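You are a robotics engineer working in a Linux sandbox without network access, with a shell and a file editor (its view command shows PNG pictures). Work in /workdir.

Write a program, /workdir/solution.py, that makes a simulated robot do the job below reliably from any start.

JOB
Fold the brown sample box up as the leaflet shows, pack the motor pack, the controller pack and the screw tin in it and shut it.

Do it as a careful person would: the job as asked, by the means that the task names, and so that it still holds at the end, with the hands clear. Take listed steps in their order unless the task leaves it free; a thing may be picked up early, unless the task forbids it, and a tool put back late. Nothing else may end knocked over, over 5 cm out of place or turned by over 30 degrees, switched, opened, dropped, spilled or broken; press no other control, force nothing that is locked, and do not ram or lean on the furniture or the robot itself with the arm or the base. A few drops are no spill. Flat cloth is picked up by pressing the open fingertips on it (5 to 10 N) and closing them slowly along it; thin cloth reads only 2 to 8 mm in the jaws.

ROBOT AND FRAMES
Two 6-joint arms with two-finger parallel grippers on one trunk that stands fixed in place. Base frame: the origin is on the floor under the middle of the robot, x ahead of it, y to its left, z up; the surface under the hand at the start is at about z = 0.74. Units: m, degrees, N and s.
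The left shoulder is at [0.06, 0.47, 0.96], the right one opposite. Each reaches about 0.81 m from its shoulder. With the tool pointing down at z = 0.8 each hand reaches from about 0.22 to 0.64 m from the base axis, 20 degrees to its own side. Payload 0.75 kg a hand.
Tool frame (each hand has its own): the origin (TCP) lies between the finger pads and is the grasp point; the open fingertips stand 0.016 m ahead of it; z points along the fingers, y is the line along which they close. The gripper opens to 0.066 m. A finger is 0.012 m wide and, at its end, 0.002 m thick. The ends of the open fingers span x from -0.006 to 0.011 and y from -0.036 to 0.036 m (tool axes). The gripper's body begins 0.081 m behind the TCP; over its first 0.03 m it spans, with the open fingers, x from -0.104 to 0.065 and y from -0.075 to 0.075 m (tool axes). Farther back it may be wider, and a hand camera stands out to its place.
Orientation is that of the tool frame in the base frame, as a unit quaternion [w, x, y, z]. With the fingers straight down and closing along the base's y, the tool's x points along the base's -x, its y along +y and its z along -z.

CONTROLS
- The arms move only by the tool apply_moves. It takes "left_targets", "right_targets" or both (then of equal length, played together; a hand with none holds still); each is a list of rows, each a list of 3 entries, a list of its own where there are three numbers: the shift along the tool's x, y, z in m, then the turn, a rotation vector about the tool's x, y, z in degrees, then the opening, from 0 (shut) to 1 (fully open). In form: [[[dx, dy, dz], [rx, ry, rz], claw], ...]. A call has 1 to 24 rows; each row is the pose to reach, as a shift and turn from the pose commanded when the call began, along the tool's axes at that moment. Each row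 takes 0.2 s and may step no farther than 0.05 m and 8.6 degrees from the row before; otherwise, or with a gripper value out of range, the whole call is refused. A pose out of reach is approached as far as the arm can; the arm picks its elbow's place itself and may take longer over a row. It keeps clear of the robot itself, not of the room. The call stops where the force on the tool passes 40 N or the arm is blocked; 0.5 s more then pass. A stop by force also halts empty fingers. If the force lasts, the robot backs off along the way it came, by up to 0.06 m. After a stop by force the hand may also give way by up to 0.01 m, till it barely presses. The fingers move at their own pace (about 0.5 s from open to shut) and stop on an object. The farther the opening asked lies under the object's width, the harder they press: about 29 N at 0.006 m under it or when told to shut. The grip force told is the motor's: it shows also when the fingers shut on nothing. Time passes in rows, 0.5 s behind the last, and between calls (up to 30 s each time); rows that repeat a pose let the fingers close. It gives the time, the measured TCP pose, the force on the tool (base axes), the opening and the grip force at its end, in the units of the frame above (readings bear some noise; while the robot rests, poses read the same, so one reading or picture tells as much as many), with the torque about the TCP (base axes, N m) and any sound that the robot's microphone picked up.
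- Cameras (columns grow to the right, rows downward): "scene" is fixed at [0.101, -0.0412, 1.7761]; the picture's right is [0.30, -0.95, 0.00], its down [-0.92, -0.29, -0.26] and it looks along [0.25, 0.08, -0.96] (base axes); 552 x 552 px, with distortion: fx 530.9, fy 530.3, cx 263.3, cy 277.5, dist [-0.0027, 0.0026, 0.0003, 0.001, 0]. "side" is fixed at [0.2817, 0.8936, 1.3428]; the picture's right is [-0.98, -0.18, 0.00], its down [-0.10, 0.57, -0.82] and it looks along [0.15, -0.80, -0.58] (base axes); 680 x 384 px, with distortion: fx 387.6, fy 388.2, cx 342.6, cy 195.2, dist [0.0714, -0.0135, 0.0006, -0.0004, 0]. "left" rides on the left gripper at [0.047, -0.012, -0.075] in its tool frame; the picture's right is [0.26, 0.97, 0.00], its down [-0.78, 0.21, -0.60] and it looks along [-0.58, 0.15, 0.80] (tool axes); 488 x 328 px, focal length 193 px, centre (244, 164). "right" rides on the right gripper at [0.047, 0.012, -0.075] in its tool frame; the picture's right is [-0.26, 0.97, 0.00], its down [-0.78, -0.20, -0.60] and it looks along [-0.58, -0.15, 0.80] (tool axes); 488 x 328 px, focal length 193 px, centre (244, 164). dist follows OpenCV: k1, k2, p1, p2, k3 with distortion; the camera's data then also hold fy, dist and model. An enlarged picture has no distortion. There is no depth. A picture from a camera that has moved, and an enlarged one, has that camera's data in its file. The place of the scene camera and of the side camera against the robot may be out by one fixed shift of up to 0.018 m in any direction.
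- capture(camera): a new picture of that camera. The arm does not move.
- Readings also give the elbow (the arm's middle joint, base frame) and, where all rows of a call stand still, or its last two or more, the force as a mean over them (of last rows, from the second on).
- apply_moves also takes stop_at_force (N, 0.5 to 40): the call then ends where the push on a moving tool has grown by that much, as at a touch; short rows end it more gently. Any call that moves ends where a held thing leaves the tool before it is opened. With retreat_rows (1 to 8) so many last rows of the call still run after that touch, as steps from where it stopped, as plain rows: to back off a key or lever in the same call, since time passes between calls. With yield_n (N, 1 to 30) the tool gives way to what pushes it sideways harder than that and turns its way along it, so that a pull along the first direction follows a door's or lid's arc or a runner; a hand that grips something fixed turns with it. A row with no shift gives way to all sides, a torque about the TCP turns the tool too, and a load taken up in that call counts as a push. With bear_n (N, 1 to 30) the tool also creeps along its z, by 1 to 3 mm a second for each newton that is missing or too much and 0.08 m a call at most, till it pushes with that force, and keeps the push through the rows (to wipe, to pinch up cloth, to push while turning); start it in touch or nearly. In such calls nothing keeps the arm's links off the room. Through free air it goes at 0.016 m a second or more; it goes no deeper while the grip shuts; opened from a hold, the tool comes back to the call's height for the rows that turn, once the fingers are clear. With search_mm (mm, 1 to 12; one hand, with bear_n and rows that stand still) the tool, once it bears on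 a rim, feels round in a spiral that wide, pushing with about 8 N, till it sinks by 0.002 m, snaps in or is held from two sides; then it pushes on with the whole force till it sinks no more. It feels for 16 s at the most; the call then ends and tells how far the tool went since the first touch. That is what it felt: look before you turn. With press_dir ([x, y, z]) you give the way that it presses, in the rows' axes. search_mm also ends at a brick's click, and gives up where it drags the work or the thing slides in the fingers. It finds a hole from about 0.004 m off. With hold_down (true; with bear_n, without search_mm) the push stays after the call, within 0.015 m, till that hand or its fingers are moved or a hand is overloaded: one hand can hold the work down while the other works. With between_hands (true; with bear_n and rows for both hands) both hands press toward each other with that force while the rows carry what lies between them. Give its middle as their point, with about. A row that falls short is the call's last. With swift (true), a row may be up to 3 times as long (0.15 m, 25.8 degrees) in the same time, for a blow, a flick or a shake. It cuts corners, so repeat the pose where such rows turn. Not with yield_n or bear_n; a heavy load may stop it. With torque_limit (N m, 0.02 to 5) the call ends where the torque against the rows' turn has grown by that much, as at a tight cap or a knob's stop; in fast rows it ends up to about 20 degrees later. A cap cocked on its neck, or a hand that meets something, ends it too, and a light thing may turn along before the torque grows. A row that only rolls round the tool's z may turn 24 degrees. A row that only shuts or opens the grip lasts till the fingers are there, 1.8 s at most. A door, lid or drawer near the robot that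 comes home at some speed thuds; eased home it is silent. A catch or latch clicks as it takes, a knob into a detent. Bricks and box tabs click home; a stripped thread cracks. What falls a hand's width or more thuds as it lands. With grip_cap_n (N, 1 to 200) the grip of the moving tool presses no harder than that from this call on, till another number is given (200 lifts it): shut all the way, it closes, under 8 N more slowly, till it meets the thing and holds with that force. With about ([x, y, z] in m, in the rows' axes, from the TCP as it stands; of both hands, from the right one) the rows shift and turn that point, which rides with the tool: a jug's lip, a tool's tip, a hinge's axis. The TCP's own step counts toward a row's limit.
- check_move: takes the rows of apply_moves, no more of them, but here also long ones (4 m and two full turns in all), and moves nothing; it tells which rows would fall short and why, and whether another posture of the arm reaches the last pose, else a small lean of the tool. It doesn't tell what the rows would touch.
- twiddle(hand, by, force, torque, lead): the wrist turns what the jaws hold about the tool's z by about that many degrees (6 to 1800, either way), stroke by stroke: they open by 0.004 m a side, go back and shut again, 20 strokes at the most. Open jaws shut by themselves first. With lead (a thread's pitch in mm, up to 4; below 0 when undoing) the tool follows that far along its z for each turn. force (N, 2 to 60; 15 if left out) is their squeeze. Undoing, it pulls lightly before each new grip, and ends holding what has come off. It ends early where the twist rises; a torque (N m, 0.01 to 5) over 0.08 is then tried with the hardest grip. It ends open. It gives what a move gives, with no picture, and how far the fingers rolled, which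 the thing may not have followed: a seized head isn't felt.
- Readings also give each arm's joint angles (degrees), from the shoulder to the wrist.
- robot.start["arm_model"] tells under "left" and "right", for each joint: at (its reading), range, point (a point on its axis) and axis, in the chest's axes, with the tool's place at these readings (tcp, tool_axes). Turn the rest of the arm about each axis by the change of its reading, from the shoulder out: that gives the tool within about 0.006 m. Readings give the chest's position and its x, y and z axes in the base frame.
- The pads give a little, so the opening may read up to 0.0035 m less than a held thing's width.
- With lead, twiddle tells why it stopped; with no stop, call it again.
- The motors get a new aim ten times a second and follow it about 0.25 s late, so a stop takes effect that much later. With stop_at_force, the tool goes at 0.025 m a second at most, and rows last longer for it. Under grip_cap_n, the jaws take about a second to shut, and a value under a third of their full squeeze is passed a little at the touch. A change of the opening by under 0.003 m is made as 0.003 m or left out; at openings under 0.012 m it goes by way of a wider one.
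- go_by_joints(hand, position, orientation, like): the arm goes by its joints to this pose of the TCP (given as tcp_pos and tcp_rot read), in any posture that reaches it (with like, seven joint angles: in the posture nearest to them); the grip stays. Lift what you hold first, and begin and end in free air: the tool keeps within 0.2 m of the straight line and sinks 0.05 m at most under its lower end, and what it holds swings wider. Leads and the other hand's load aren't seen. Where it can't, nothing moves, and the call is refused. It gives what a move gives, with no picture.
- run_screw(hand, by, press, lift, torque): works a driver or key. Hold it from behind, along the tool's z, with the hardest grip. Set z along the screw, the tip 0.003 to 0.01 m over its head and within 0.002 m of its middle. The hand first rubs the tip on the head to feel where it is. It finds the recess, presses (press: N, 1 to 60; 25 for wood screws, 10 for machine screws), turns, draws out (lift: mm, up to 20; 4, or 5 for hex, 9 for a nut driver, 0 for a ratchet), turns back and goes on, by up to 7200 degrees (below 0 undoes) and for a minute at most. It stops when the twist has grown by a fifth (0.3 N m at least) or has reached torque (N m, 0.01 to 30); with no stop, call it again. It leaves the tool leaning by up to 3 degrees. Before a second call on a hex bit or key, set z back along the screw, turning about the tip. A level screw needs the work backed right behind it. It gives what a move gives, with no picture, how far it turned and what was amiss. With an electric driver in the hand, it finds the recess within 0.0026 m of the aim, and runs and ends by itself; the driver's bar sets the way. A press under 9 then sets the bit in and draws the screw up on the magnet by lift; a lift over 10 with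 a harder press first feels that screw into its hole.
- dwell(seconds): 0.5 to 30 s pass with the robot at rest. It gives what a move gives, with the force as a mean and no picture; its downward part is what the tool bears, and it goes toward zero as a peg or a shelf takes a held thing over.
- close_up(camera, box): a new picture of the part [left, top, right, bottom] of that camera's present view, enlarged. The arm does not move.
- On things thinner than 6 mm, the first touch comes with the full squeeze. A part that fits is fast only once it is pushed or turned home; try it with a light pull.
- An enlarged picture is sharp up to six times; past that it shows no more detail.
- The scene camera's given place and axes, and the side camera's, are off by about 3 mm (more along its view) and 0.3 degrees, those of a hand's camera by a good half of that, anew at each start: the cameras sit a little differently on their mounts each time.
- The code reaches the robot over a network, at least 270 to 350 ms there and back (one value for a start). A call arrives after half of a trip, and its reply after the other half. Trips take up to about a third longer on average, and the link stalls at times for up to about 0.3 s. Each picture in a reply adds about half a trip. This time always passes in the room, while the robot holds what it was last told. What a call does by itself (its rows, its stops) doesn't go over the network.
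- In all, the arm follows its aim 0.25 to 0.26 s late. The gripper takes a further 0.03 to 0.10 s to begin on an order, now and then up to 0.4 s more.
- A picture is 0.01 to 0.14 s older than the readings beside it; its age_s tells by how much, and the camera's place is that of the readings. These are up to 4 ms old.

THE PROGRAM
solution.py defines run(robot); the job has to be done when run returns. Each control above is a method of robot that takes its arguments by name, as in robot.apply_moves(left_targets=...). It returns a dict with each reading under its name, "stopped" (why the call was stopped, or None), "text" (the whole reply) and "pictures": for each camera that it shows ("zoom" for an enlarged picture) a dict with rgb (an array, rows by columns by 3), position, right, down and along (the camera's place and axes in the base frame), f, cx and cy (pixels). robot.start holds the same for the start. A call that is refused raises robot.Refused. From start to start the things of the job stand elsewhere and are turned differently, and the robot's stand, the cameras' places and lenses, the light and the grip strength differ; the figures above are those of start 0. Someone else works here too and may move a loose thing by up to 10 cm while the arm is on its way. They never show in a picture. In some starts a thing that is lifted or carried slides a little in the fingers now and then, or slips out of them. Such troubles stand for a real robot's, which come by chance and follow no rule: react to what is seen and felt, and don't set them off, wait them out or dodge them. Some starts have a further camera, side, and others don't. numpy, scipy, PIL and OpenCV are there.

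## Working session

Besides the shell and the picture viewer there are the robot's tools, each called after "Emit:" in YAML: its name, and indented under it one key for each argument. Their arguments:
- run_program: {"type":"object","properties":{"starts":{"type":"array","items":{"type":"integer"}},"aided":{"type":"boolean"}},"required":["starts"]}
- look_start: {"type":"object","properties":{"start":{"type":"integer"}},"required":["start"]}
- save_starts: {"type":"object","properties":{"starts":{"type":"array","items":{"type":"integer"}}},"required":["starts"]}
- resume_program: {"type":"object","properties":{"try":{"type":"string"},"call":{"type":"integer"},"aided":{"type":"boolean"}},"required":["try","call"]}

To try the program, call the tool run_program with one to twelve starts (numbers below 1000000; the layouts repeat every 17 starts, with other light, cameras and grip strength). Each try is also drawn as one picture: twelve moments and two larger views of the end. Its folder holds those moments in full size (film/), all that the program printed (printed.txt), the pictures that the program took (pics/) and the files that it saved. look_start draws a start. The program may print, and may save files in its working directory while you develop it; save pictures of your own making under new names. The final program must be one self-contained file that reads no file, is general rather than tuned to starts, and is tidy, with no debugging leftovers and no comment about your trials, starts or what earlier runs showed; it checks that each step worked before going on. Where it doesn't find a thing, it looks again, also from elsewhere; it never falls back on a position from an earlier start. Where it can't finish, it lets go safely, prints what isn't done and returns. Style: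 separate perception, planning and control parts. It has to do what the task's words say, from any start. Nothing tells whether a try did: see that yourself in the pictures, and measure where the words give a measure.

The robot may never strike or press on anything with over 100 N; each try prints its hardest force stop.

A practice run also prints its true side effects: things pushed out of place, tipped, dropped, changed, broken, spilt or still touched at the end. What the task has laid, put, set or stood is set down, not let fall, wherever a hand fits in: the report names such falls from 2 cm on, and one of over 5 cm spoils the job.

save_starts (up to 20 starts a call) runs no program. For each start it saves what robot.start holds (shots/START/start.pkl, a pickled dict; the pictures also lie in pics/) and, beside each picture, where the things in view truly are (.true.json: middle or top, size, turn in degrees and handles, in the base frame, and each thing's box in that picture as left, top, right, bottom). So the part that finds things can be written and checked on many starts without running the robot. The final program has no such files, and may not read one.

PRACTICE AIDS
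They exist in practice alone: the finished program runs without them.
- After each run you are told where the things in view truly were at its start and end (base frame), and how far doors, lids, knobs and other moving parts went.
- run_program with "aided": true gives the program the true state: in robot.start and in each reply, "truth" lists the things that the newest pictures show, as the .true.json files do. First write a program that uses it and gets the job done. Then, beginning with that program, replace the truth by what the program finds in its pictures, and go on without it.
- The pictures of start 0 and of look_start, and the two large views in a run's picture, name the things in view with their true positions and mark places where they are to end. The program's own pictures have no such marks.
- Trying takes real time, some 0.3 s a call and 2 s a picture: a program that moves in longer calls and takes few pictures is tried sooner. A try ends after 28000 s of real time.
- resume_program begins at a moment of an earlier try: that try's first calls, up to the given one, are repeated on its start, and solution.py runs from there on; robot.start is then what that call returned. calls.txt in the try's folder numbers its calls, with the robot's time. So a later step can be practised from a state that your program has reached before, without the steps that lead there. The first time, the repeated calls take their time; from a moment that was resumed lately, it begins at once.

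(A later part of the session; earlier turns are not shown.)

```bash
cd /workdir && cat src/0_common.py src/3_paths.py
```

```text
"""Folds the flat sample box up, packs the three things into it and shuts it.

The file has five parts: geometry, perception, planning, control and the job.
Lengths are in metres, angles in degrees and forces in newtons, unless a name
or a comment says otherwise.
"""
import re
from collections import namedtuple
from copy import copy
from itertools import product

import cv2
import numpy as np
from scipy.spatial import cKDTree
from scipy.spatial.transform import Rotation

# =============================================================================
# Geometry
# =============================================================================

MM = 0.001
TABLE = 0.74
UP = np.array([0.0, 0.0, 1.0])
HANDS = ("left", "right")


class Trouble(Exception):
    """A step cannot be done, or did not work."""


def vec(*values):
    return np.array(values, float)


def unit(v):
    return v / np.maximum(np.linalg.norm(v, axis=-1, keepdims=True), 1e-12)


def dot(a, b):
    return (a * b).sum(-1)


def sin(angle):
    return np.sin(np.radians(angle))


def cos(angle):
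    return np.cos(np.radians(angle))


def atan(y, x):
    return np.degrees(np.arctan2(y, x))


def wrap(angle, period=360):
    return (angle + period / 2) % period - period / 2


def axis_turn(axis, angle):
    """Rotation matrices about a coordinate axis; the angle may be an array."""
    i, j = (axis + 1) % 3, (axis + 2) % 3
    turn = np.zeros(np.shape(angle) + (3, 3))
    turn[..., axis, axis] = 1
    turn[..., i, i] = turn[..., j, j] = cos(angle)
    turn[..., j, i] = sin(angle)
    turn[..., i, j] = -sin(angle)
    return turn


def rot_x(angle):
    return axis_turn(0, angle)


def rot_y(angle):
    return axis_turn(1, angle)


def rot_z(angle):
    return axis_turn(2, angle)


def from_rotvec(rotvec):
    return Rotation.from_rotvec(np.radians(rotvec)).as_matrix()


def to_rotvec(matrix):
    return np.degrees(Rotation.from_matrix(matrix).as_rotvec())


def apply(matrices, vectors):
    return (matrices @ np.asarray(vectors)[..., None])[..., 0]


class Place(namedtuple("Place", "x y yaw")):
    """Where a thing lies on the table. Its own frame has z = 0 on the table."""

    @property
    def origin(self):
        return vec(self.x, self.y, TABLE)

    @property
    def turn(self):
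        return rot_z(self.yaw)

    def to_base(self, points):
        return np.asarray(points, float) @ self.turn.T + self.origin

    def to_own(self, points):
        return (np.asarray(points, float) - self.origin) @ self.turn

    def toward(self, other, share):
        return Place(*(vec(*self) + share * (vec(*other) - vec(*self))))

    def distance(self, other, arm=0.15):
        """How far a point `arm` away from the middle is moved, at the most."""
        turned = np.radians(abs(wrap(self.yaw - other.yaw)))
        return np.hypot(self.x - other.x, self.y - other.y) + arm * turned


# The box's frame has its origin under the middle of the base, y toward the lid
# and x toward the side that is far from the robot. Each panel hangs on its
# parent by a crease through `hinge`, from which it extends toward the azimuth
# `out`. Outlines are those of the flat blank; a fold angle of 0 is flat.
CARD = 0.003
Panel = namedtuple("Panel", "parent hinge out outline")


def blank_panels():
    def panel(parent, hinge, out, outline):
        outline = np.array(outline) / 1000
        hull = cv2.convexHull(outline.astype(np.float32), returnPoints=False)[:, 0]
        return Panel(parent, vec(*hinge, 1000 * CARD / 2) / 1000, out, outline[hull])

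    def across(*half):
        return list(half) + [(-x, y) for x, y in half]

    panels = {
        "base": panel(None, (0, 0), 0, across((91.5, -76.5), (91.5, 76.5))),
        "front wall": panel("base", (0, -76.5), -90, across((93, -76.5), (93, -126))),
        "wall top": panel("front wall", (0, -126), -90, across((89, -126), (89, -133))),
        "inner wall": panel("wall top", (0, -133), -90, across((89, -133), (86.3, -179))),
        "back wall": panel("base", (0, 76.5), 90, across((91, 76.5), (91, 125.7))),
        "lid": panel("back wall", (0, 125.7), 90, across((88, 125.7), (88, 268.4))),
        "flap": panel("lid", (0, 268.4), 90, across((82, 268.4), (71, 309))),
    }
    for side, sign, out in (("far", 1, 0), ("near", -1, 180)):
        for name, parent, hinge, way, outline in (
            ("side", "base", (91.5, 0), out,
             [(91.5, -73.5), (140.8, -73.5), (140.8, 73.5), (91.5, 73.5)]),
            ("front ear", side + " side", (116, -73.5), -90,
             [(94.3, -73.5), (94.3, -133), (129, -133), (139, -113.2), (139, -73.5)]),
            ("back ear", side + " side", (116, 73.5), 90,
             [(94.3, 73.5), (139, 73.5), (139, 109.5), (129, 129), (94.3, 129)]),
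            ("wing", "lid", (88.5, 197), out,
             [(88, 131.6), (103, 139), (111, 148), (120, 161), (128, 176.5), (128, 246), (88, 262)]),
            ("tab", "inner wall", (50, -179), -90,
             [(33, -179), (35, -182.3), (66, -182.3), (68, -179)]),
        ):
            panels[f"{side} {name}"] = panel(parent, (sign * hinge[0], hinge[1]), way,
                                             [(sign * x, y) for x, y in outline])
    return panels


PANELS = blank_panels()
SIDES = {"far": 1, "near": -1}


def crease_axis(panel):
    return vec(sin(panel.out), -cos(panel.out), 0)


def panel_frames(place, angles):
    """For each panel, the turn and shift that take flat points to the base frame."""
    frames = {}
    for name, panel in PANELS.items():
        turn, shift = frames[panel.parent] if panel.parent else (place.turn, place.origin)
        if angles.get(name):
            fold = from_rotvec(crease_axis(panel) * angles[name])
            turn, shift = turn @ fold, shift + turn @ (panel.hinge - fold @ panel.hinge)
        frames[name] = turn, shift
    return frames


def box_corners(place, angles):
    """The corners of all panels, in the base frame."""
    return np.vstack([np.c_[PANELS[name].outline, np.full(len(PANELS[name].outline), CARD / 2)]
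                      @ turn.T + shift for name, (turn, shift) in panel_frames(place, angles).items()])


# Length (along the thing's own x), width, height, and the turn after which it looks the same.
Item = namedtuple("Item", "length width height period")
ITEMS = {
    "motor pack": Item(0.052, 0.052, 0.022, 90),
    "controller pack": Item(0.072, 0.038, 0.020, 180),
    "screw tin": Item(0.042, 0.042, 0.020, 15),
}


def item_outline(name):
    item = ITEMS[name]
    if name == "screw tin":
        around = np.arange(0, 360, 22.5)
        return np.c_[cos(around), sin(around)] * item.width / 2
    return np.array([(1, 1), (-1, 1), (-1, -1), (1, -1)]) * vec(item.length, item.width) / 2


def item_radius(name):
    return np.linalg.norm(item_outline(name), axis=1).max()


# =============================================================================
# Planning: the hands' paths, each in the frame of the thing that is handled
# =============================================================================

# A point of a path. `push` is the force that the tool's point `at` is to put on
# the work; the soft arm is sent beyond the point by as much as that takes.
Way = namedtuple("Way", "position turn claw push at")


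def way(point, turn, claw, push=(0, 0, 0), at=TIP):
    """The way that brings the tool's point `at` to `point`."""
    return Way(vec(*point) - turn @ at, turn, claw, vec(*push), at)


def fingertip(side, gap):
    return TIP + vec(0, side * gap / 2, 0)


def raised(point, height, **changes):
    return point._replace(position=point.position + height * UP, push=np.zeros(3), **changes)


def placed(place, ways):
    return [Way(place.to_base(w.position), place.turn @ w.turn, w.claw, place.turn @ w.push, w.at)
            for w in ways]


def gripper_points(position, turn, claw):
    """Points on the hand's surface, the fingers first."""
    fingers = [(0.002 + side_x * (0.006 + 0.15 * back), side_y * (claw / 2 + 0.003 + 0.36 * back), 0.016 - back)
               for back in (0, 0.015, 0.035, 0.065) for side_x in (1, -1) for side_y in (1, -1)]
    body = [(x, side * y, z) for side in (1, -1) for x, y, z in (
        (0.022, 0.075, -0.081), (-0.022, 0.075, -0.081), (0.022, 0.075, -0.111), (-0.022, 0.075, -0.111),
        (-0.06, 0.025, -0.081), (-0.104, 0.025, -0.081), (-0.125, 0.025, -0.125), (-0.125, 0.025, -0.16),
        (0.065, 0.03, -0.075), (0.075, 0.03, -0.12), (0.045, 0.04, -0.2), (-0.045, 0.04, -0.2))]
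    return position + np.array(fingers + body) @ turn.T


def thinned(points, cell):
    return points[np.unique(np.round(points / cell), axis=0, return_index=True)[1]]


class Path:
    """One way to do a piece of work: a hand, and the legs of its path by name."""

    def __init__(self, hand, **legs):
        self.hand, self.legs = hand, legs
        ways = [w for leg in legs.values() for w in leg]
        self.first = ways[0]
        keys = [ways[0]]
        for w in ways[1:]:
            turned = np.trace(keys[-1].turn.T @ w.turn) < 1 + 2 * cos(12)
            if turned or np.linalg.norm(w.position - keys[-1].position) > 0.025 or w is ways[-1]:
                keys.append(w)
        self.positions = np.array([w.position for w in keys])
        self.turns = np.array([w.turn for w in keys])
        self.swept = thinned(np.vstack([gripper_points(*w[:3]) for w in ways]), 0.02)


def toward_work(hand):
    """The rough azimuth from a shoulder to the box."""
    return -50 if hand == "left" else 50


def leaning(hand, tilt):
    """Tilts the fingers away from the shoulder, which lets the arm reach farther."""
    return from_rotvec(rot_z(toward_work(hand)) @ vec(0, -tilt, 0))


# -------------------------------------------- panels that lie on the table

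def springs_back_to(angle):
    """Where a crease comes to rest after it was bent this far."""
    return max(0.0, 0.555 * angle - 4.7)


class Astride(Path):
    """The open hand astride a crease.

    The inner fingertip holds the blank down at `foot`, measured outward from the
    crease; the outer one works the panel round as the hand shuts and rolls.
    """

    def __init__(self, hand, flip, name, along, length, roll):
        self.flip, self.name, self.length, self.roll = flip, name, length, roll
        panel = PANELS[name]
        self.frame = rot_z(panel.out)
        self.hinge = panel.hinge * (1, 1, 0) + self.frame @ vec(0, along, 0)
        self.first_inset = min(FULL - length - 0.0055, 0.018)
        super().__init__(hand, reach=[self.way(-self.first_inset, -2, FULL, lift=0.07),
                                      self.way(-self.first_inset, -3, FULL),
                                      self.way(-0.026, roll / 2, 0.055),
                                      self.way(-0.026, roll, 0.05), self.way(-0.026, roll, 0.01)])

    def way(self, foot, roll, gap, claw=None, press=0, pull=0, lift=0):
        point = self.hinge + self.frame @ vec(foot, 0, CARD + lift + 0.002 * max(0, sin(roll)))
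        turn = self.frame @ rot_y(-roll) @ DOWN @ rot_z(90 * self.flip)
        return way(point, turn, gap if claw is None else claw, self.frame @ vec(-pull, 0, -press),
                   fingertip(-self.flip, gap))

    def to_edge(self, inset, angle):
        """From the inner fingertip to the panel's edge: outward and upward."""
        return inset + self.length * cos(angle), self.length * sin(angle) - CARD

    def lift_arc(self, inset):
        """(roll, gap, angle) while the outer fingertip carries the panel's edge."""
        arc = []
        for angle in np.r_[np.arange(0.3, 4, 0.8), np.arange(4.5, 10, 1.4), np.arange(11, 90, 2.8)]:
            out, up = self.to_edge(inset, angle)
            if atan(up, out) > self.roll or angle - atan(up, out) > 24:
                break
            arc.append((atan(up, out), np.hypot(out, up) - 0.001, angle))
        return arc

    def turn_arc(self, inset, start):
        """The same for a raised panel, whose edge lies higher up on the finger."""
        arc, height = [], self.to_edge(inset, start)[1]
        for angle in np.arange(start, 130, 4.0):
            out, up = self.to_edge(inset, angle)
            gap = np.sqrt(max(out**2 + up**2 - height**2, 1e-4))
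            roll = atan(up, out) - atan(height, gap)
            if arc and (roll > self.roll or angle - roll > 58):
                break
            arc.append((roll, gap, angle))
        return arc

    def gap_for(self, inset, angle, roll):
        """The opening at which the outer finger holds the panel at an angle."""
        foot = vec(-inset, CARD / 2 + 0.002 * sin(roll))
        across, down = vec(cos(roll), sin(roll)), vec(sin(roll), -cos(roll))
        outside = vec(sin(angle), -cos(angle))
        edge = self.length * vec(cos(angle), sin(angle)) + CARD / 2 * outside
        if angle - roll < 90 and (edge - foot) @ down < 0:
            return (edge - foot) @ across
        return (CARD / 2 - outside @ foot) / (outside @ across)

    def overfold_arc(self, inset, start, roll, gap, goal):
        """(roll, gap) on to beyond the upright, in steps that the gripper can make, and the end angle."""
        most, first_roll, arc = self.roll + 1, roll, []
        end = min(goal, 90 + most + np.degrees(np.arcsin((inset * cos(most) - CARD / 2) / self.length)))
        for angle in np.arange(start, min(125, goal - 4), 0.5):
            wanted = np.clip(angle - 62, first_roll, most)
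            narrower = self.gap_for(inset, angle, wanted)
            if gap - narrower >= 0.0032:
                gap = narrower
            elif wanted - roll < 4:
                continue
            roll = wanted
            arc.append((roll, gap))
        roll = min(most, max(first_roll, end - 62))
        last = self.gap_for(inset, end, roll)
        return arc + [(roll, (gap + last) / 2), (roll, last)], end


def astride_paths(hand, name, along, length, roll):
    return [Astride(hand, flip, name, along, length, roll) for flip in (1, -1)]


def drag_paths():
    """Both fingertips press on the base, so that the flat blank slides along."""
    def path(hand, tilt, spin):
        turn = rot_z(toward_work(hand)) @ rot_y(-tilt) @ DOWN @ rot_z(spin)
        touch = way((0, 0.03, CARD + 0.006 * sin(tilt)), turn, FULL)
        return Path(hand, hover=[raised(touch, 0.015)], grip=[touch],
                    hold=[touch._replace(push=vec(0, 0, -6))],
                    leave=[touch, raised(touch, 0.008), raised(touch, 0.07)])
    return [path(*choice) for choice in product(HANDS, (0, 20), (0, 180))]


def hold_paths(hand, y):
    """Both fingertips hold the blank down."""
    def path(spin):
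        touch = way((0, y, 0.006), leaning(hand, 20) @ rot_z(toward_work(hand)) @ DOWN @ rot_z(spin), 0.045)
        return Path(hand, hover=[raised(touch, 0.012)], hold=[touch, touch._replace(push=vec(0, 0, -16))],
                    leave=[touch, raised(touch, 0.01), raised(touch, 0.1)])
    return [path(spin) for spin in (0, 180)]


# ------------------------------------------------------ panels that stand
< truncated lines 390-393 >
...pin)

    def at(z, claw, out=0, down=0):
        return way((sign * (0.0915 + out), y, z), turn, claw, (0, 0, -down))

    return Path(hand, hover=[at(0.066, 0.045, 0.007)],
                grip=[at(0.017, 0.045, 0.007), at(0.017, 0.012, 0.001), at(0.017, 0.012)],
                shut=[at(0.017, 0)], hold=[at(0.017, 0, down=press)],
                leave=[at(0.017, 0)] + [at(0.017, 0.03, 0.005)] * 3 + [at(0.09, 0.03, 0.005)])


def carry_paths(side):
    return [side_grip_path(hand, SIDES[side], 0, tilt, spin, 0)
            for tilt, hand, spin in product((0, 25), HANDS, (90, -90))]


def ear_paths(hand, sign_x, sign_y):
    """The fingers fork over an ear and turn it in, far enough to outlast its spring."""
    hinge = vec(sign_x * 0.0915, sign_y * 0.0735, 0)

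    def path(tilt, spin):
        def at(angle, z=0.014, claw=0.009, out=0):
            swing = rot_z(sign_x * sign_y * angle)
            return way(hinge + swing @ vec(sign_x * (out - 0.003), sign_y * 0.036, z),
                       leaning(hand, tilt) @ swing @ DOWN @ rot_z(spin), claw)

        return Path(hand, hover=[at(0, 0.066, 0.045, 0.011)],
                    turn=[at(0, claw=0.045, out=0.011), at(0, claw=0.022, out=0.007), at(0)]
                    + [at(angle) for angle in np.linspace(0, 150, 25)],
                    leave=[at(angle) for angle in np.linspace(150, 85, 11)]
                    + [at(80, claw=0.02)] * 2 + [at(80, 0.07, 0.02)])
    return [path(*choice) for choice in product((0, 8, 15), (90, -90))]


def tuck_paths(sign):
    """One finger stays outside the side wall; the other sweeps the back ear flat against it."""
    def path(tilt, spin):
        turn = leaning("left", tilt) @ DOWN @ rot_z(spin)

        def at(inner, y, outer=2.5, z=14, claw=None):
            return way(MM * vec(sign * (91.5 + (outer + inner) / 2), 73.5 + y, z), turn,
                       MM * (outer - inner if claw is None else claw))

        arc = [at(-33 * sin(a) - 2, 33 * cos(a) + 10 * sin(a)**0.5 * (a < 150), np.interp(a, (130, 160), (12, 2.5)))
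               for a in np.arange(70, 166, 8.0)]
        return Path("left", hover=[at(-26, 36, 22, 64)],
                    sweep=[at(-26, 36, 22), at(-32, 30, 14)] + arc + [at(-6, -32, claw=0)] * 4,
                    leave=[at(-20, -28, 4), at(-32, -8, 5), at(-34, 16, 6), at(-34, 20, 14), at(-34, 20, 14, 68)])
    return [path(*choice) for choice in product((0, 8, 15), (90, -90))]


# ----------------------------------------------------------- the front wall
# Points here are in mm, with y counted from the front wall's crease.

def front_wall_point(wall, up):
    """A point on the outside of the front wall."""
    return vec(0, 1.5) + up * vec(-cos(wall), sin(wall)) - 1.5 * vec(sin(wall), cos(wall))


def inner_wall_point(wall, rolled, along=36):
    """A point on the inner wall's outside, once that has rolled so far over the front wall."""
    def direction(angle):
        return vec(-cos(angle), sin(angle))

    top = vec(0, 1.5) + 49.5 * direction(wall) + 7 * direction(wall + min(rolled / 4, 22))
    return top + along * direction(wall + rolled) - 1.5 * vec(sin(wall + rolled), cos(wall + rolled))


def roll_paths(first_roll=0):
    """One fingertip raises the front wall and rolls the inner wall over it and down.

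    The other finger pushes the far side upright meanwhile, goes round the corner and backs the front wall.
    """
    def at(point, tilt, swing=0, gap=0, claw=None, push=(0, 0, 0)):
        turn = rot_x(tilt) @ rot_z(swing) @ DOWN
        low_corner = -np.sign(turn[2, 0]) * 0.005 * np.clip(swing / 20, 0, 1)
        return way(MM * (vec(*point) - (0, 76.5, 0)), turn, MM * (gap if claw is None else claw), push,
                   fingertip(1, MM * gap) + (low_corner, 0, 0))

    def between(point, other, push):
        x, y, z = vec(*point) - other
        return at(point, atan(z, y), atan(-x, np.hypot(y, z)), min(66, np.linalg.norm((x, y, z))), push=push)

    def on_inner(wall, rolled, along=36):
        return vec(64, *inner_wall_point(wall, rolled, along))

    def beside(wall, rolled, x, push=(0, 1, -2)):
        point, slopes = on_inner(wall, rolled), (134, 149, 177, 201, 218, 233)
        back = np.interp(wall + rolled, slopes, (24, 24, 24, 24, 21, 18))
        below = np.interp(wall + rolled, slopes, (27, 29, 29, 27, 21, 16))
        return between(point, vec(x, point[1] - back, point[2] - below), push)

    size = min(1, (np.linalg.norm(inner_wall_point(0, first_roll, 46)) - 10) / 90)
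    upright = np.clip(first_roll + 10, 30, 80)
    floor = (0, 0, -3)
    return [Path(
        "right", hover=[at((0, -115, 14), 45)],
        lift=[at((0, -113, 2.5), 45)]
        + [at((0, size * y, size * z), 45) for y, z in ((-99, 2.5), (-94, 20), (-85, 36), (-64, 62), (-38, 82))]
        + [at((25, -12 * size, 90 * size), 45, 20, 20), at(on_inner(88, upright, 38), 45, 50, 60)],
        over=[beside(89, rolled, 116) for rolled in (45, 60, 75) if rolled > upright]
        + [beside(89, 88, x) for x in (114, 108, 102, 96, 91)],
        down=[beside(wall, rolled, 91, (-1, 0, -3)) for wall, rolled in ((89, 100), (89, 112), (88, 130))]
        + [beside(86, 147, 91, (-1, -1, -3))],
        round=[between(on_inner(86, 147), vec(*other), (0, -2, -3))
               for other in ((99, 8, 10), (101, -4, 9), (99, -14, 9), (85, -16, 9), (64, -14, 12))]
        + [between(on_inner(88, 152), vec(64, *front_wall_point(88, 16)), (0, 0, -2))],
        sink=[at((62, 28, 12), 3, 0, 30, push=floor), at((60, 32, 6), 1, 0, 34, push=floor),
              at((60, 32, 3), 0, 0, 34, push=floor)],
        pinch=[at((60, y, 3.5), -1, 0, gap, claw, floor) for y, gap, claw in ((24, 26, 25), (17, 19, 13), (12, 14, 6))],
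        shut=[at((60, 3.5, 6), 0)], leave=[at((60, 3.5, 6), 0, claw=26)] * 3 + [at((60, 3.5, 90), 0, claw=26)])]


def unroll_paths():
    """The shut fingers lay a front wall that has sprung back flat again."""
    def path(spin):
        def at(y, z):
            return way(MM * vec(0, y - 76.5, z), rot_x(4) @ DOWN @ rot_z(spin), 0)

        return Path("right", hover=[at(48, 95)],
                    sweep=[at(48, 45), at(0, 48), at(-35, 35), at(-62, 22), at(-80, 11), at(-88, 2)],
                    leave=[at(-88, 12), at(-70, 70), at(-70, 100)])
    return [path(spin) for spin in (90, -90)]


def seat_paths():
    """The shut fingers press the double wall's top down, which drives the tabs into their slots."""
    def path(spin):
        touch = way((-0.06, -0.073, 0.056), rot_x(-28) @ rot_y(-22) @ DOWN @ rot_z(spin), 0)
        return Path("left", hover=[raised(touch, 0.02)], touch=[raised(touch, 0.005)],
                    press=[touch._replace(push=vec(0, 0, -18))],
                    leave=[touch, raised(touch, 0.012), raised(touch, 0.05)])
    return [path(spin) for spin in (90, 0)]


def top_press_paths():
    """Both fingertips bear on the top of the double wall."""
    def path(spin):
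        touch = way((0, -0.073, 0.056), rot_x(35) @ DOWN @ rot_z(spin), FULL)
        return Path("right", hover=[raised(touch, 0.012)], hold=[touch, touch._replace(push=vec(0, 0, -14))],
                    leave=[touch, raised(touch, 0.01), raised(touch, 0.05)])
    return [path(spin) for spin in (90, -90)]


# ------------------------------------------------------------------ the lid
# Points here are (y, z) in mm; `off` is the distance from the panel's middle plane, outward.

def along_panel(start, slope, along, off):
    return start + along * vec(cos(slope), sin(slope)) + off * vec(sin(slope), -cos(slope))


def on_back(back, along, off):
    return along_panel(vec(76.5, 1.5), back, along, off)


def on_lid(back, lid, along, off):
    return along_panel(on_back(back, 49.2, 0), back + lid, along, off)


def on_flap(back, lid, flap, along, off):
    return along_panel(on_lid(back, lid, 142.7, 0), back + lid + flap, along, off)


def front_grip_paths():
    def path(tilt, spin):
        def at(z, claw, down=0):
            return way((0.03, -0.0735, z), rot_y(-tilt) @ DOWN @ rot_z(spin), claw, (0, 0, -down))

        return Path("right", hover=[at(0.07, 0.03)], grip=[at(0.02, 0.03), at(0.02, 0.018)], shut=[at(0.02, 0)],
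                    hold=[at(0.02, 0, 6)], leave=[at(0.02, 0)] + [at(0.02, 0.03)] * 3 + [at(0.1, 0.03)])
    return [path(*choice) for choice in product((0, 12), (0, 180))]


def raise_paths(flap=45):
    """Takes the lid by its flap and swings it up, so that it stays ajar."""
    def path(top, tilt, spin):
        def at(back, lid, bend, claw=0, along=14, off=0):
            return way(MM * vec(-40, *on_flap(back, lid, bend, along, off)),
                       rot_x(back + lid + bend - 90) @ rot_y(-tilt) @ DOWN @ rot_z(spin), claw)

        keys = np.array([(0, 0, flap), (3, 24, 30), (0.55 * top, 0.45 * top, 18), (0.2 * top, 0.3 * top, flap - 10)])
        swing = [at(*angles) for a, b, count in zip(keys, keys[1:], (6, 14, 9))
                 for angles in np.linspace(a, b, count)[1:]]
        return Path("left", hover=[at(*keys[0], 0.024, 70, -3)],
                    grip=[at(*keys[0], 0.024, off=-3)] + [at(*keys[0], 0.012)] * 2, shut=[at(*keys[0])],
                    swing=swing, leave=[at(*keys[-1], 0.02)] * 3 + [at(*keys[-1], 0.02, 70)])
    return [path(*choice) for choice in product((97, 87, 77), (0, 15), (0, 180))]


def lid_push_paths(back=18, lid=17):
    """One fingertip comes under the lid and pushes it over; the other then keeps the back wall upright."""
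    edge_y, edge_z = on_lid(back, lid, 142.7, 0)
    first_y, first_z = max(edge_y, 190), np.clip(edge_z - 22, 32, 83)

    def path(tilt, spin):
        def astride(first, second, push):
            y, z = second - first
            gap = MM * min(np.hypot(y, z), 66)
            return way(MM * vec(0, *first), rot_x(atan(z, y)) @ rot_y(-tilt) @ DOWN @ rot_z(spin), gap, push,
                       fingertip(-1 if spin == 0 else 1, gap))

        def upper(y, z, gap=66, slope=66, push=0):
            return astride(vec(y, z), vec(y, z) + gap * vec(cos(slope), -sin(slope)), (0, -push, 0))

        def low(y):
            return upper(y, first_z, max(4, first_z - 28), np.interp(first_z, (32, 60), (56, 66)))

        def both(angle, along, push=4, down=2):
            return astride(on_lid(90, angle, along, 2.5), on_back(90, 38, 2.5), (0, -push, -down))

        return Path(
            "left", hover=[low(first_y + 28)],
            up=[low(first_y - 25), upper(first_y - 55, 83), upper(100, 83, push=1)],
            wall=[upper(78, 85, push=2), upper(66, 86, 58, push=3), both(32, 34, down=1)],
            wings=[both(40, 34), both(46, 38), both(52, 44), both(60, 50), both(67, 52)],
            slack=[both(65, 52, 0.3)], meet=[both(64, 52, 2.5)], bend=[both(64, 52, 8)],
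            enter=[both(77, 52, 7, 3)], lower=[both(82, 52, 2, 5)], home=[both(88, 52, 1)],
            leave=[upper(*on_lid(90, 70, 52, 25), 50, 35)])
    return [path(*choice) for choice in product((0, 15, 30), (0, 180))]


def flap_push_paths(lid=64, flap=40):
    """The shut fingers back the tray, then bend the flap well in and lead it down behind the front wall."""
    def path(tilt, spin):
        def at(point, slope=48, push=(0, 0, 0)):
            return way(MM * vec(0, *point), rot_x(slope) @ rot_y(-tilt) @ DOWN @ rot_z(spin), 0, push)

        def at_flap(angle, bend, push=0, off=3):
            return at(on_flap(89, angle, bend, 26, off), push=push * vec(0, -cos(angle + bend), -sin(angle + bend)))

        return Path(
            "right", hover=[at((-100, 45))], stop=[at((-80, 32))], firm=[at((-80, 32), push=(0, 4, 0))],
            back=[at((-80, 32), push=(0, force, 0)) for force in np.linspace(1, 3, 8)],
            over=[at((-120, 45)), at((-135, 100)), at((-112, 138))],
            meet=[at_flap(lid, flap, off=14), at_flap(lid, flap), at_flap((lid + 64) / 2, flap + 18, 1), at_flap(64, 78, 3)],
            bend=[at_flap(64, 95, 5), at_flap(65, 110, 7), at_flap(66, 126, 8)],
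            enter=[at_flap(72, 120, 8), at_flap(76, 114, 7), at_flap(79, 108, 6)],
            lower=[at((-80, 66))], top=[at((-80, 100), 30), at(on_lid(90, 78, 128, 14), 25)],
            home=[at(on_lid(90, 84, 128, 3), 25, (0, 0, -2)), at(on_lid(90, 90, 128, 3), 25, (0, 0, -3))],
            leave=[at(on_lid(90, 90, 128, 6), 25), at(on_lid(90, 90, 128, 50), 25)])
    return [path(*choice) for choice in product((0, 15), (0, 180))]


# ---------------------------------------------------------------- the things
# These paths are in a frame under the thing's middle, turned so that the fingers close along y.

SLOTS = {"motor pack": (-0.036, 0.026), "controller pack": (0.042, 0.012), "screw tin": (-0.03, -0.03)}


def grasp_path(hand, tilt, claw=FULL):
    height = 0.005 + 0.007 * abs(sin(tilt))
    touch = way((np.tan(np.radians(tilt)) * (0.011 - height), 0, height), rot_y(-tilt) @ DOWN, claw)
    return Path(hand, hover=[raised(touch, 0.06)], grip=[touch])


def nudge_path(hand, tilt, height):
    """Presses on a thing's top, so that it slides along."""
    touch = way((0, 0, height + 0.006 * abs(sin(tilt))), rot_y(-tilt) @ DOWN, 0.016)
    return Path(hand, hover=[raised(touch, 0.03)], grip=[touch], hold=[touch._replace(push=vec(0, 0, -5))],
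                leave=[touch, raised(touch, 0.008), raised(touch, 0.05)])


def slot_paths(name):
    def path(tilt, spin):
        touch = way((*SLOTS[name], 0.01), rot_z(spin) @ rot_y(-tilt) @ DOWN, 0.06)
        return Path("right", lower=[raised(touch, 0.06), touch])
    return [path(*choice) for choice in product((0, 10, -10), (90, -90))]


def search_views():
    """Hand poses from which the table shows where the scene camera's view may be barred."""
    return [(hand, way((x, y, 0.2), DOWN @ rot_z(spin), FULL)) for hand, x, y, spin in (
        ("right", 0.3, -0.2, -90), ("right", 0.32, -0.14, 90), ("right", 0.42, -0.28, 0), ("right", 0.46, -0.1, 0),
        ("right", 0.28, -0.06, -90), ("left", 0.3, 0.22, 90), ("left", 0.44, 0.14, 0))]


def calibration_views(hand, blank, shift):
    """Hand poses, unlike each other and like those of the work, from which the blank shows."""
    if hand == "left":
        views = [(0.35, 0.15, 0.15, 0, 0, -70), (0.34, 0.08, 0.12, -15, 15, 0), (0.37, 0.05, 0.13, -10, 0, 90),
                 (0.36, -0.04, 0.12, -40, 10, 70), (0.34, -0.08, 0.12, -45, 20, 0), (0.37, -0.08, 0.14, -30, 0, -80)]
    else:
        views = [(0.37, 0.05, 0.14, 40, 0, 80), (0.35, 0.08, 0.12, 50, 20, 0), (0.37, 0.04, 0.12, 45, 10, -80),
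                 (0.37, -0.05, 0.13, 30, 0, -60), (0.34, -0.05, 0.13, 35, 15, 0), (0.35, -0.12, 0.16, 15, 0, 70),
                 (0.4, -0.22, 0.22, 0, 0, 0)]
    x_shift = np.clip(blank.x - 0.38, 0, 0.08)
    return [Way(vec(x + x_shift, y + blank.y * (hand == "left"), z + shift),
                rot_x(about_x) @ rot_y(about_y) @ DOWN @ rot_z(spin), FULL, np.zeros(3), TIP)
            for x, y, z, about_x, about_y, spin in views]
```

```bash
cd /workdir && cat src/6_job.py
```

```text
# =============================================================================
# The job
# =============================================================================

class Job:
    """Does the stages in the leaflet's order, and checks each before the next."""

    ATTEMPTS = 4

    def __init__(self, robot):
        self.rig = Rig(robot)
        self.eyes = Eyes(self.rig)
        self.stages = plan_stages()
        self.done = 0
        self.box = self.room = self.box_planner = self.item_planner = None
        self.angles = dict.fromkeys(PANELS, 0.0)
        self.items, self.packed = {}, False

    def run(self):
        self.survey()
        works = (self.fold_side, self.fold_side, self.fold_ears, self.fold_ears, self.roll_front_wall, self.tuck_ears,
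                 self.fold_wing, self.fold_wing, self.fold_flap, self.pack, self.shut)
        while self.done < len(self.stages):
            dev_checkpoint(self)  # DEV
            self.do_stage(self.stages[self.done], works[self.done])
            self.done += 1

    def do_stage(self, stage, work):
        """After a failure the hands go clear, and the work starts again from what is seen then."""
        for attempt in range(1, self.ATTEMPTS + 1):
            try:
                if attempt > 1:
                    self.clear_hands()
                    self.look(creases=stage.creases)
                if attempt == 1 or self.box_planner.stage_room(self.done, np.array([self.box]))[0] < 6:
                    self.make_room()
                return work(stage)
            except Trouble as trouble:
                print(f"{stage.name}, attempt {attempt}: {trouble}")
        raise Trouble(f"{self.ATTEMPTS} attempts have failed")

    # ------------------------------------------------------------- looking

    def survey(self):
        """Finds everything, and calibrates the cameras and arms on the flat blank."""
        if self.room: return  # DEV
        for hand in HANDS:
            self.rig.jump(hand, PARKS[hand])
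        for _ in range(3):
            scene = self.eyes.scene()
            score, self.box = search_box(scene, Place(0.4, 0.15, 0), {}, 0.35, 66)
            leaflet = find_leaflet(scene)
            if score > 0.4 and leaflet:
                break
        else:
            raise Trouble("the blank and the leaflet are not both in sight")
        linkages = {hand: arm.linkage for hand, arm in self.rig.arms.items()}
        self.room = Room(linkages, TableTop([scene]), leaflet)
        views = self.calibrate()
        scene = self.eyes.scene()
        self.room = Room(linkages, TableTop([scene] + views), find_leaflet(scene) or leaflet)
        self.box_planner, self.item_planner = BoxPlanner(self.room, self.stages), ItemPlanner(self.room)
        self.look()
        self.find_items(list(ITEMS))

    def calibrate(self):
        """Returns the hands' pictures, which also show how far the table extends."""
        misalignments = {hand: arm.misalignment for hand, arm in self.rig.arms.items()}
        for shift in (0, 0.03):
            before, views = self.eyes.close_up(box_corners(self.box, {})), []
            for hand in HANDS:
                for view in calibration_views(hand, self.box, shift):
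                    if self.room.of_path(Path(hand, view=[view]), [(0, 0, 0)])[0] > 0:
                        self.travel(hand, placed(Place(0, 0, 0), [view])[0])
                        views.append((hand, self.rig.read_joints(hand), self.eyes.take(hand)))
                self.park(hand)
            after = self.eyes.close_up(box_corners(self.box, {}))
            places = [fit_box([(picture, 1e-6, 1e-6)], search_box(picture, self.box, {}, 0.12, 30)[1], {}).place
                      for picture in (before, after)]
            self.box = places[1]
            if places[0].distance(places[1]) > 0.003:
                continue
            box, scene_error, used = calibrate([after], views, misalignments, self.box)
            if min(used[hand] for hand in HANDS) >= 4:
                self.box, self.eyes.scene_error = box, scene_error
                for hand in HANDS:
                    self.eyes.whites[hand] = np.median([view[2].white for view in views if view[0] == hand], 0)
                return [picture.moved(misalignments[hand].camera_error(joints, picture.position))
                        for hand, joints, picture in views]
        raise Trouble("the hands' cameras do not see the blank well enough")

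    def look(self, hand=None, creases=(), hoped=None):
        """Measures the box's place again, and the angles of the named creases.

        Angles that are `hoped` for are believed only if the pictures bear them out.
        """
        angles = self.angles | (hoped or {})
        views = [(self.eyes.close_up(box_corners(self.box, angles)), 0.0002, 0.0002)]
        if hand:
            views.append((self.eyes.from_hand(hand), 0.003, 0.012))
        dev_angles(self, angles)  # DEV
        fit = fit_box(views, self.box, angles, creases, reaches=(0.02, 0.012, 0.006, 0.003, 0.002))
        if fit.matched < max(30, 0.6 * fit.expected):
            place = search_box(self.eyes.scene(), self.box, angles, 0.14, 36)[1]
            views[0] = (self.eyes.close_up(box_corners(place, angles)), 0.0002, 0.0002)
            fit = max(fit, fit_box(views, place, angles, creases), key=lambda each: each.matched)
            if fit.matched < max(25, 0.45 * fit.expected):
                dev_looked(self, views, fit, creases)  # DEV
                raise Trouble("the box is not to be seen as it should be")
        self.box, self.angles = fit.place, angles
        if creases:
            pictures = [view[0].moved(error) for view, error in zip(views, fit.errors)]
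            self.angles |= measure_creases(pictures, fit.place, fit.angles, creases)
        dev_looked(self, views, fit, creases)  # DEV

    def find_items(self, names):
        """Searches for things with the scene camera, and then from above with the hands'."""
        def pictures():
            yield self.eyes.scene()
            yield self.eyes.close_up(np.array(list(product((0.2, 0.66), (-0.36, 0.14), [TABLE]))))
            for hand, view in search_views():
                if self.room.of_path(Path(hand, view=[view]), [(0, 0, 0)])[0] > 0:
                    self.park(HANDS[hand == "left"])
                    self.travel(hand, placed(Place(0, 0, 0), [view])[0])
                    yield self.eyes.from_hand(hand)

        missing = list(names)
        for picture in pictures():
            covers = [self.room.leaflet.corners()] + [item_points(name, place) for name, place in self.items.items()
                                                      if name not in missing]
            for hidden in (BoxModel(self.box, self.angles).panel_corners(), []):
                for name, (score, place) in search_items(picture, missing, self.room.table, covers + hidden).items():
                    if score > 0.6:
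                        self.items[name] = place
                        covers.append(item_points(name, place))
                        missing.remove(name)
                if not missing:
                    dev_items(self)  # DEV
                    return
        raise Trouble(f"the {' and the '.join(missing)} cannot be found")

    def check_items(self):
        """Makes sure that the things still lie where they were seen last."""
        self.park("right")
        scene, moved = self.eyes.scene(), []
        for name, place in self.items.items():
            if scene.shows(item_points(name, place), 10).all():
                score, seen = fit_item(scene, name, place, CARD * self.lies_packed(name), span=0.005, turn=8)
                dev_note("check", name, score)  # DEV
                if score > 0.5:
                    self.items[name] = seen
                else:
                    moved.append(name)
        if moved:
            self.park("left")
            self.find_items(moved)

    # -------------------------------------------------------------- moving

    def obstacles(self, but=None, height=0.007):
        points = np.vstack([box_points(self.box, self.angles, 0.008), [(0, 0, 9)]]
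                           + [item_points(name, place) for name, place in self.items.items() if name != but])
        return cKDTree(points[points[:, 2] > TABLE + height])

    def travel(self, hand, goal):
        loose = self.obstacles()
        other = cKDTree(gripper_points(*self.rig.arms[HANDS[hand == "left"]].aim()[:3]))

        def clearance(points):
            gaps = np.minimum(loose.query(points)[0] - 0.005, other.query(points)[0] - 0.02)
            return np.minimum(self.room.clearance(points), gaps / MM)

        self.rig.travel(hand, goal, clearance)

    def park(self, hand):
        if np.linalg.norm(self.rig.arms[hand].aim().position - PARKS[hand].position) > 0.05:
            self.travel(hand, PARKS[hand])

    def clear_hands(self):
        for step, hand in product((self.rig.withdraw, self.park), HANDS[::-1]):
            try:
                step(hand)
            except Trouble as trouble:
                print(f"the {hand} hand is not clear: {trouble}")

    def follow(self, path, *legs, **options):
        ways = [w for leg in legs for w in path.legs[leg]]
        return self.rig.move({path.hand: placed(self.box, ways)}, **options)

    def approach(self, paths, held=False, creases=()):
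        """Brings a hand to the start of its work. A box that is not held may have been moved meanwhile."""
        for _ in range(3):
            path, before = self.room.choose(paths, [self.box]), self.box
            hover = placed(self.box, path.legs["hover"])
            self.travel(path.hand, hover[0])
            if not held:
                self.look(path.hand, creases)
            if before.distance(self.box) < 0.015:
                if len(hover) > 1 or before.distance(self.box) > 0.002:
                    self.follow(path, "hover")
                return path
        raise Trouble("the box keeps moving")

    def pinch(self, path, cap):
        """Closes on a wall from above."""
        self.follow(path, "grip", hold=1, cap=NO_CAP)
        self.follow(path, "shut", cap=cap)
        if not 0.0008 < self.rig.opening(path.hand) < 0.014:
            raise Trouble("the fingers have missed the card")

    def make_room(self):
        """Puts the things out of the way, and the box where the hands can do this stage."""
        for _ in range(3):
            goal, path = self.box_planner.next_place(self.done, self.box)
            if self.done == 0 or path:
                self.clear_things()
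            if path is None:
                return
            self.move_box(path, goal)

    def move_box(self, path, goal):
        self.park(HANDS[path.hand == "left"])
        self.approach([path])
        if "shut" in path.legs:
            self.pinch(path, 14)
            steps = passage(self.box, goal)
        else:
            self.follow(path, "grip", "hold", step=0.004, hold=1)
            steps = passage(self.box, goal._replace(yaw=self.box.yaw))
        if self.room.of_path(path, steps).min() < -5:
            raise Trouble("the box is out of reach")
        self.rig.move({path.hand: [placed(step, path.legs["hold"])[0] for step in steps]},
                      step=0.012, turn_step=3, hold=1)
        self.box = steps[-1]
        self.follow(path, "leave", step=0.025 if "shut" in path.legs else 0.01)
        self.look(path.hand)

    # ---------------------------------------------------------- the things

    def clear_things(self):
        if self.packed:
            return
        if self.done:
            self.check_items()
        area = self.box_planner.needed_area(self.done, self.box)
        tree = cKDTree(area)
        for _ in range(12):
            blocking = [name for name, place in self.items.items()
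                        if tree.query(place.to_base(item_rim(name)[0])[:, :2])[0].min() < 0.01
                        and not (self.stages[self.done].name == "packing" and self.lies_packed(name))]
            if not blocking:
                return
            blocking.sort(key=lambda name: self.items[name].y)
            self.shift_one(blocking, area)
        raise Trouble("the things cannot be got out of the way")

    def shift_one(self, names, area):
        """Moves the first of the things that can be grasped, else slides one."""
        box_area = box_points(self.box, self.angles, 0.008)[:, :2]
        for name in names:
            others = [place for other, place in self.items.items() if other != name]
            transfer = self.item_planner.aside(name, self.items[name], area, others, box_area, self.obstacles(name))
            if transfer and transfer.steps[0].distance(transfer.steps[-1], 0) > 0.015:
                return self.carry(name, transfer, 0)
        for name in names:
            taken = np.vstack([box_area] + [item_points(other, place)[:, :2]
                                            for other, place in self.items.items() if other != name])
            transfer = self.item_planner.nudge(name, self.items[name], taken, self.obstacles(name))
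            if transfer:
                return self.slide(name, transfer)
        raise Trouble(f"no hand can get at the {names[0]}")

    def reach_for(self, name, transfer):
        """Hovers over a thing and looks. Returns the steps, fitted to where it lies, or None if it is gone."""
        path, steps = transfer
        self.park(HANDS[path.hand == "left"])
        self.travel(path.hand, placed(steps[0], path.legs["hover"])[0])
        known = self.items[name]
        score, seen = fit_item(self.eyes.from_hand(path.hand), name, known, turn=15)
        dev_note("reach", name, score, np.subtract(seen, known))  # DEV
        if score < 0.45:
            self.refind(name, path.hand)
            return None
        change = np.subtract(seen, known)
        return [Place(*(step + share * change)) for step, share in zip(steps, np.linspace(1, 0, len(steps)))]

    def refind(self, name, hand):
        self.rig.withdraw(hand)
        self.park(hand)
        self.find_items([name])

    def slide(self, name, transfer):
        path, steps = transfer.path, self.reach_for(name, transfer)
        if steps:
            self.rig.move({path.hand: placed(steps[0], path.legs["grip"] + path.legs["hold"])}, step=0.006, hold=1)
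            self.rig.move({path.hand: [placed(step, path.legs["hold"])[0] for step in steps]}, step=0.01, hold=1)
            self.rig.move({path.hand: placed(steps[-1], path.legs["leave"])}, step=0.01)
            self.refind(name, path.hand)

    def carry(self, name, transfer, floor):
        """Takes a thing, carries it as low as what lies between allows, and sets it down."""
        path, steps = transfer.path, self.reach_for(name, transfer)
        if not steps:
            return False
        hand, grasp, width = path.hand, path.legs["grip"][0], ITEMS[name].width

        def at(step, height, **changes):
            return placed(step, [raised(grasp, height, **changes)])[0]

        self.rig.move({hand: [at(steps[0], 0.03), at(steps[0], 0)]}, step=0.012)
        self.rig.move({hand: [at(steps[0], 0, claw=0)]}, hold=4, cap=14)
        gap = self.rig.opening(hand)
        points = self.obstacles(name, 0).data
        near = [np.linalg.norm(points[:, :2] - step[:2], axis=1) < 0.075 for step in steps]
        heights = [points[close, 2].max(initial=TABLE) - TABLE + 0.012 for close in near]
        held = (abs(gap - width) < 0.007
                and self.rig.move({hand: [at(step, height, claw=0) for step, height in zip(steps, heights)]}, step=0.02, carrying=True)
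                and self.rig.opening(hand) > gap - 0.005)
        if held:
            down = at(steps[-1], floor, claw=0)._replace(push=vec(0, 0, -3))
            held = self.rig.move({hand: [at(steps[-1], floor + 0.01, claw=0), down]}, step=0.008, hold=1, carrying=True)
        dev_note("carried", name, gap, held, self.rig.opening(hand))  # DEV
        if not held:
            self.refind(name, hand)
            return False
        self.rig.move({hand: [down._replace(claw=min(FULL, gap + 0.013))]}, hold=2)
        self.rig.move({hand: [at(steps[-1], 0.07, claw=min(FULL, gap + 0.013))]}, step=0.015)
        expected = steps[-1]._replace(yaw=self.items[name].yaw + steps[-1].yaw - transfer.steps[0].yaw)
        score, self.items[name] = fit_item(self.eyes.from_hand(hand), name, expected, floor, turn=15)
        dev_note("laid", name, score, np.subtract(self.items[name], expected))  # DEV
        if score < 0.4:
            self.refind(name, hand)
        return True

    def lies_packed(self, name):
        """Whether a thing lies in the box, clear of where the wings and the flap go."""
        x, y, _ = self.box.to_own(self.items[name].to_base(item_rim(name)[0])).T
        return np.abs(x).max() < 0.082 and -0.06 < y.min() and y.max() < 0.069

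    def pack(self, _stage):
        self.park("left")
        self.look()
        self.check_items()
        for _ in range(14):
            loose = [name for name in ITEMS if not self.lies_packed(name)]
            if loose:
                name = loose[0]
                transfer = self.item_planner.into_box(name, self.items[name], self.box, self.obstacles(name))
                if transfer:
                    self.carry(name, transfer, CARD)
                else:
                    self.shift_one([name], box_points(self.box, self.angles)[:, :2])
                continue
            self.check_items()
            self.look()
            if all(map(self.lies_packed, ITEMS)):
                self.packed, self.items = True, {}
                return
        raise Trouble("not all the things are in the box")

    # ------------------------------------------------------------- folding

    def fold_up(self, paths, enough, goal):
        """Raises a flat panel, stroke by stroke, until it rests at `enough` or more."""
        name = paths[0].name
        self.park(HANDS[paths[0].hand == "left"])
        folder, before = None, None
        for _ in range(7):
            if self.angles[name] >= enough:
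                return folder
            if folder is None:
                folder = Folder(self, self.room.choose(paths, [self.box]))
                before = self.box
                folder.hover(self.angles[name])
                self.look(folder.hand)
                if before.distance(self.box) > 0.012:
                    folder = None
                    continue
            angle = folder.lift() if self.angles[name] < 6 else folder.turn(self.angles[name], goal)
            self.angles[name] = angle
            self.look(None if name == "inner wall" else folder.hand, [name])
        raise Trouble(f"the {name} does not stay up")

    def fold_side(self, stage):
        self.fold_up(stage.paths["fold"], 66, 137)

    def fold_wing(self, stage):
        name = stage.name
        folder = self.fold_up(stage.paths["fold"], 70, 170)
        for _ in range(3):
            if self.angles[name] >= 92:
                return
            if folder is None:
                folder = Folder(self, self.room.choose(stage.paths["fold"], [self.box]))
                folder.hover(self.angles[name])
                self.look(folder.hand)
            self.angles[name] = folder.flatten()
            self.look(folder.hand, [name])
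        if self.angles[name] < 88:
            raise Trouble(f"the {name} does not stay upright")

    def fold_flap(self, stage):
        self.fold_up(stage.paths["fold"], 33, 105)

    def work_on_ears(self, stage, leg, result, enough, **options):
        """One hand holds the box down while the other does each ear that needs it."""
        ears = stage.creases
        self.park(stage.paths[ears[0]][0].hand)
        holder = self.approach(stage.paths["hold"])
        self.follow(holder, "hold", step=0.005)
        for name in ears:
            for _ in range(2):
                if self.angles[name] < enough:
                    path = self.approach(stage.paths[name])
                    self.follow(path, leg, cap=NO_CAP, **options)
                    self.follow(path, "leave", **options)
                    self.angles[name] = result
                    self.look(path.hand, [name])
        self.follow(holder, "leave", step=0.012)
        if min(self.angles[name] for name in ears) < enough:
            raise Trouble("an ear does not stay in")

    def fold_ears(self, stage):
        self.work_on_ears(stage, "turn", 75, 60, turn_step=6.6)

    def tuck_ears(self, stage):
        self.work_on_ears(stage, "sweep", 88, 83, step=0.012)

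    def roll_front_wall(self, stage):
        """Raises the front wall, rolls the inner wall in and seats its tabs."""
        if self.angles["inner wall"] > 65:
            self.unroll(stage)
        if self.angles["front wall"] < 8:
            self.fold_up(stage.paths["fold"], 7, 0)
        self.rig.withdraw("right")
        holder = self.approach(stage.paths["hold"])
        self.pinch(holder, 25)
        self.follow(holder, "hold")
        self.angles["near side"] = 90
        roll = self.approach(roll_paths(self.angles["inner wall"]))
        self.angles.update({"near side": 78, "front wall": 50, "inner wall": 100})
        for leg in ("lift", "over", "down", "round"):
            self.follow(roll, leg, step=0.006, turn_step=4)
            if np.linalg.norm(self.rig.lag("right")) > 0.019:
                raise Trouble("the finger is caught on the front wall")
        dev_abort("roll")  # DEV
        self.rig.heard = ""
        self.pinch_double_wall(roll)
        self.follow(holder, "leave")
        self.seat_tabs(stage, roll)
        self.look("right", ["front wall"], stage.angles)
        if self.angles["front wall"] < 76:
            self.angles.update({"wall top": 0, "inner wall": 100})
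            raise Trouble("the front wall has come undone")

    def unroll(self, stage):
        self.park("right")
        holder = self.approach(hold_paths("left", 0.15))
        self.follow(holder, "hold", step=0.005)
        self.follow(self.approach(unroll_paths(), held=True), "sweep", "leave", step=0.008)
        self.follow(holder, "leave", step=0.012)
        self.park("right")
        dev_fresh(self, "front wall", "wall top", "inner wall")  # DEV
        self.look(None, stage.creases, {"front wall": 20, "inner wall": 45})

    def pinch_double_wall(self, pincher):
        """Closes on both walls at the floor, where the fingers have the longest lever."""
        for _ in range(3):
            self.follow(pincher, "sink", step=0.004, turn_step=3, hold=2, cap=NO_CAP)
            self.follow(pincher, "pinch", step=0.004, turn_step=3, hold=2)
            self.follow(pincher, "shut", hold=8)
            dev_fresh(self, "wall top", "inner wall")  # DEV
            if self.rig.opening("right") < 0.0105:
                return

    def seat_tabs(self, stage, pincher):
        """One hand bears on the double wall while the other eases its pinch, until the tabs click."""
        seat = self.approach(stage.paths["seat"], held=True)
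        for attempt in range(3):
            if attempt:
                self.pinch_double_wall(pincher)
            self.follow(seat, "touch", step=0.006)
            self.follow(seat, "press", step=0.002)
            for cap in (7, 5, 3, 2, 1):
                if "click" not in self.rig.heard:
                    self.follow(pincher, "shut", hold=4, cap=cap)
                    dev_fresh(self, "wall top", "inner wall")  # DEV
            if "click" in self.rig.heard:
                break
            self.follow(seat, "touch", step=0.004)
        self.follow(pincher, "leave")
        self.follow(seat, "leave", step=0.01)
        if "click" not in self.rig.heard:
            raise Trouble("the tabs have not clicked into their slots")

    # ------------------------------------------------------------- the lid

    def lid_is_ajar(self):
        return self.angles["back wall"] + self.angles["lid"] > 20

    def raise_lid(self, stage):
        holder = self.approach(stage.paths["hold"])
        self.pinch(holder, 18)
        self.follow(holder, "hold")
        lifter = self.approach(raise_paths(self.angles["flap"]))
        self.pinch(lifter, 14)
        self.follow(lifter, "swing", "leave", step=0.015, turn_step=5)
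        self.follow(holder, "leave")
        self.angles.update({"back wall": 18, "lid": 17})
        self.park("left")
        dev_fresh(self, "back wall", "lid", "flap")  # DEV

    def shut(self, stage):
        """The left hand pushes the lid over; the right backs the tray and then guides the flap in."""
        if not self.lid_is_ajar():
            self.raise_lid(stage)
        guides = flap_push_paths()
        guide = self.approach(guides, creases=stage.creases)
        if not self.lid_is_ajar():
            raise Trouble("the lid has not come up")
        self.follow(guide, "stop", step=0.008)
        pusher = self.approach(lid_push_paths(self.angles["back wall"], self.angles["lid"]), held=True)
        self.angles.update({"back wall": 80, "lid": 62, "flap": 36})
        self.together(pusher, guide, ("up", None), ("wall", "back"), ("wings", "firm"), ("slack", "stop"), (None, "over"))
        self.look("right", ["lid", "flap"], {"back wall": 90})
        if self.angles["lid"] < 52:
            raise Trouble("the lid has not come over")
        guide = flap_push_paths(self.angles["lid"], min(self.angles["flap"], 55))[guides.index(guide)]
        self.together(pusher, guide, ("meet", "meet"), ("bend", "bend"))
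        dev_abort("flap")  # DEV
        self.together(pusher, guide, ("enter", "enter"), ("lower", "lower"), (None, "top"))
        self.check_lid(76)
        self.together(pusher, guide, ("home", "home"), ("leave", None), (None, "leave"))
        self.park("left")
        self.check_lid(85)

    def together(self, left, right, *pairs):
        """Both hands follow their paths, a pair of legs at a time."""
        for names in pairs:
            legs = {path.hand: placed(self.box, path.legs[name]) for path, name in zip((left, right), names) if name}
            self.rig.move(legs, step=0.008, turn_step=4)
            dev_fresh(self, "back wall", "lid", "flap", "near wing")  # DEV

    def check_lid(self, least):
        self.angles.update({"back wall": 80, "lid": 62, "flap": 36})
        self.look("right", ["lid", "flap"], {"back wall": 88, "lid": least + 6, "flap": 90})
        if self.angles["lid"] < least or self.angles["flap"] < 65:
            raise Trouble("the lid is not down with its flap inside")


def run(robot):
    job = Job(robot)
    job = dev_start(job, robot)  # DEV
    try:
        job.run()
    except Trouble as trouble:
        print(f"Stopped: {trouble}. Not done: {', '.join(stage.name for stage in job.stages[job.done:])}.")
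    else:
        print("The box is folded, packed and shut.")
    if job.room is not None:
        job.clear_hands()
    dev_end(job)  # DEV
```

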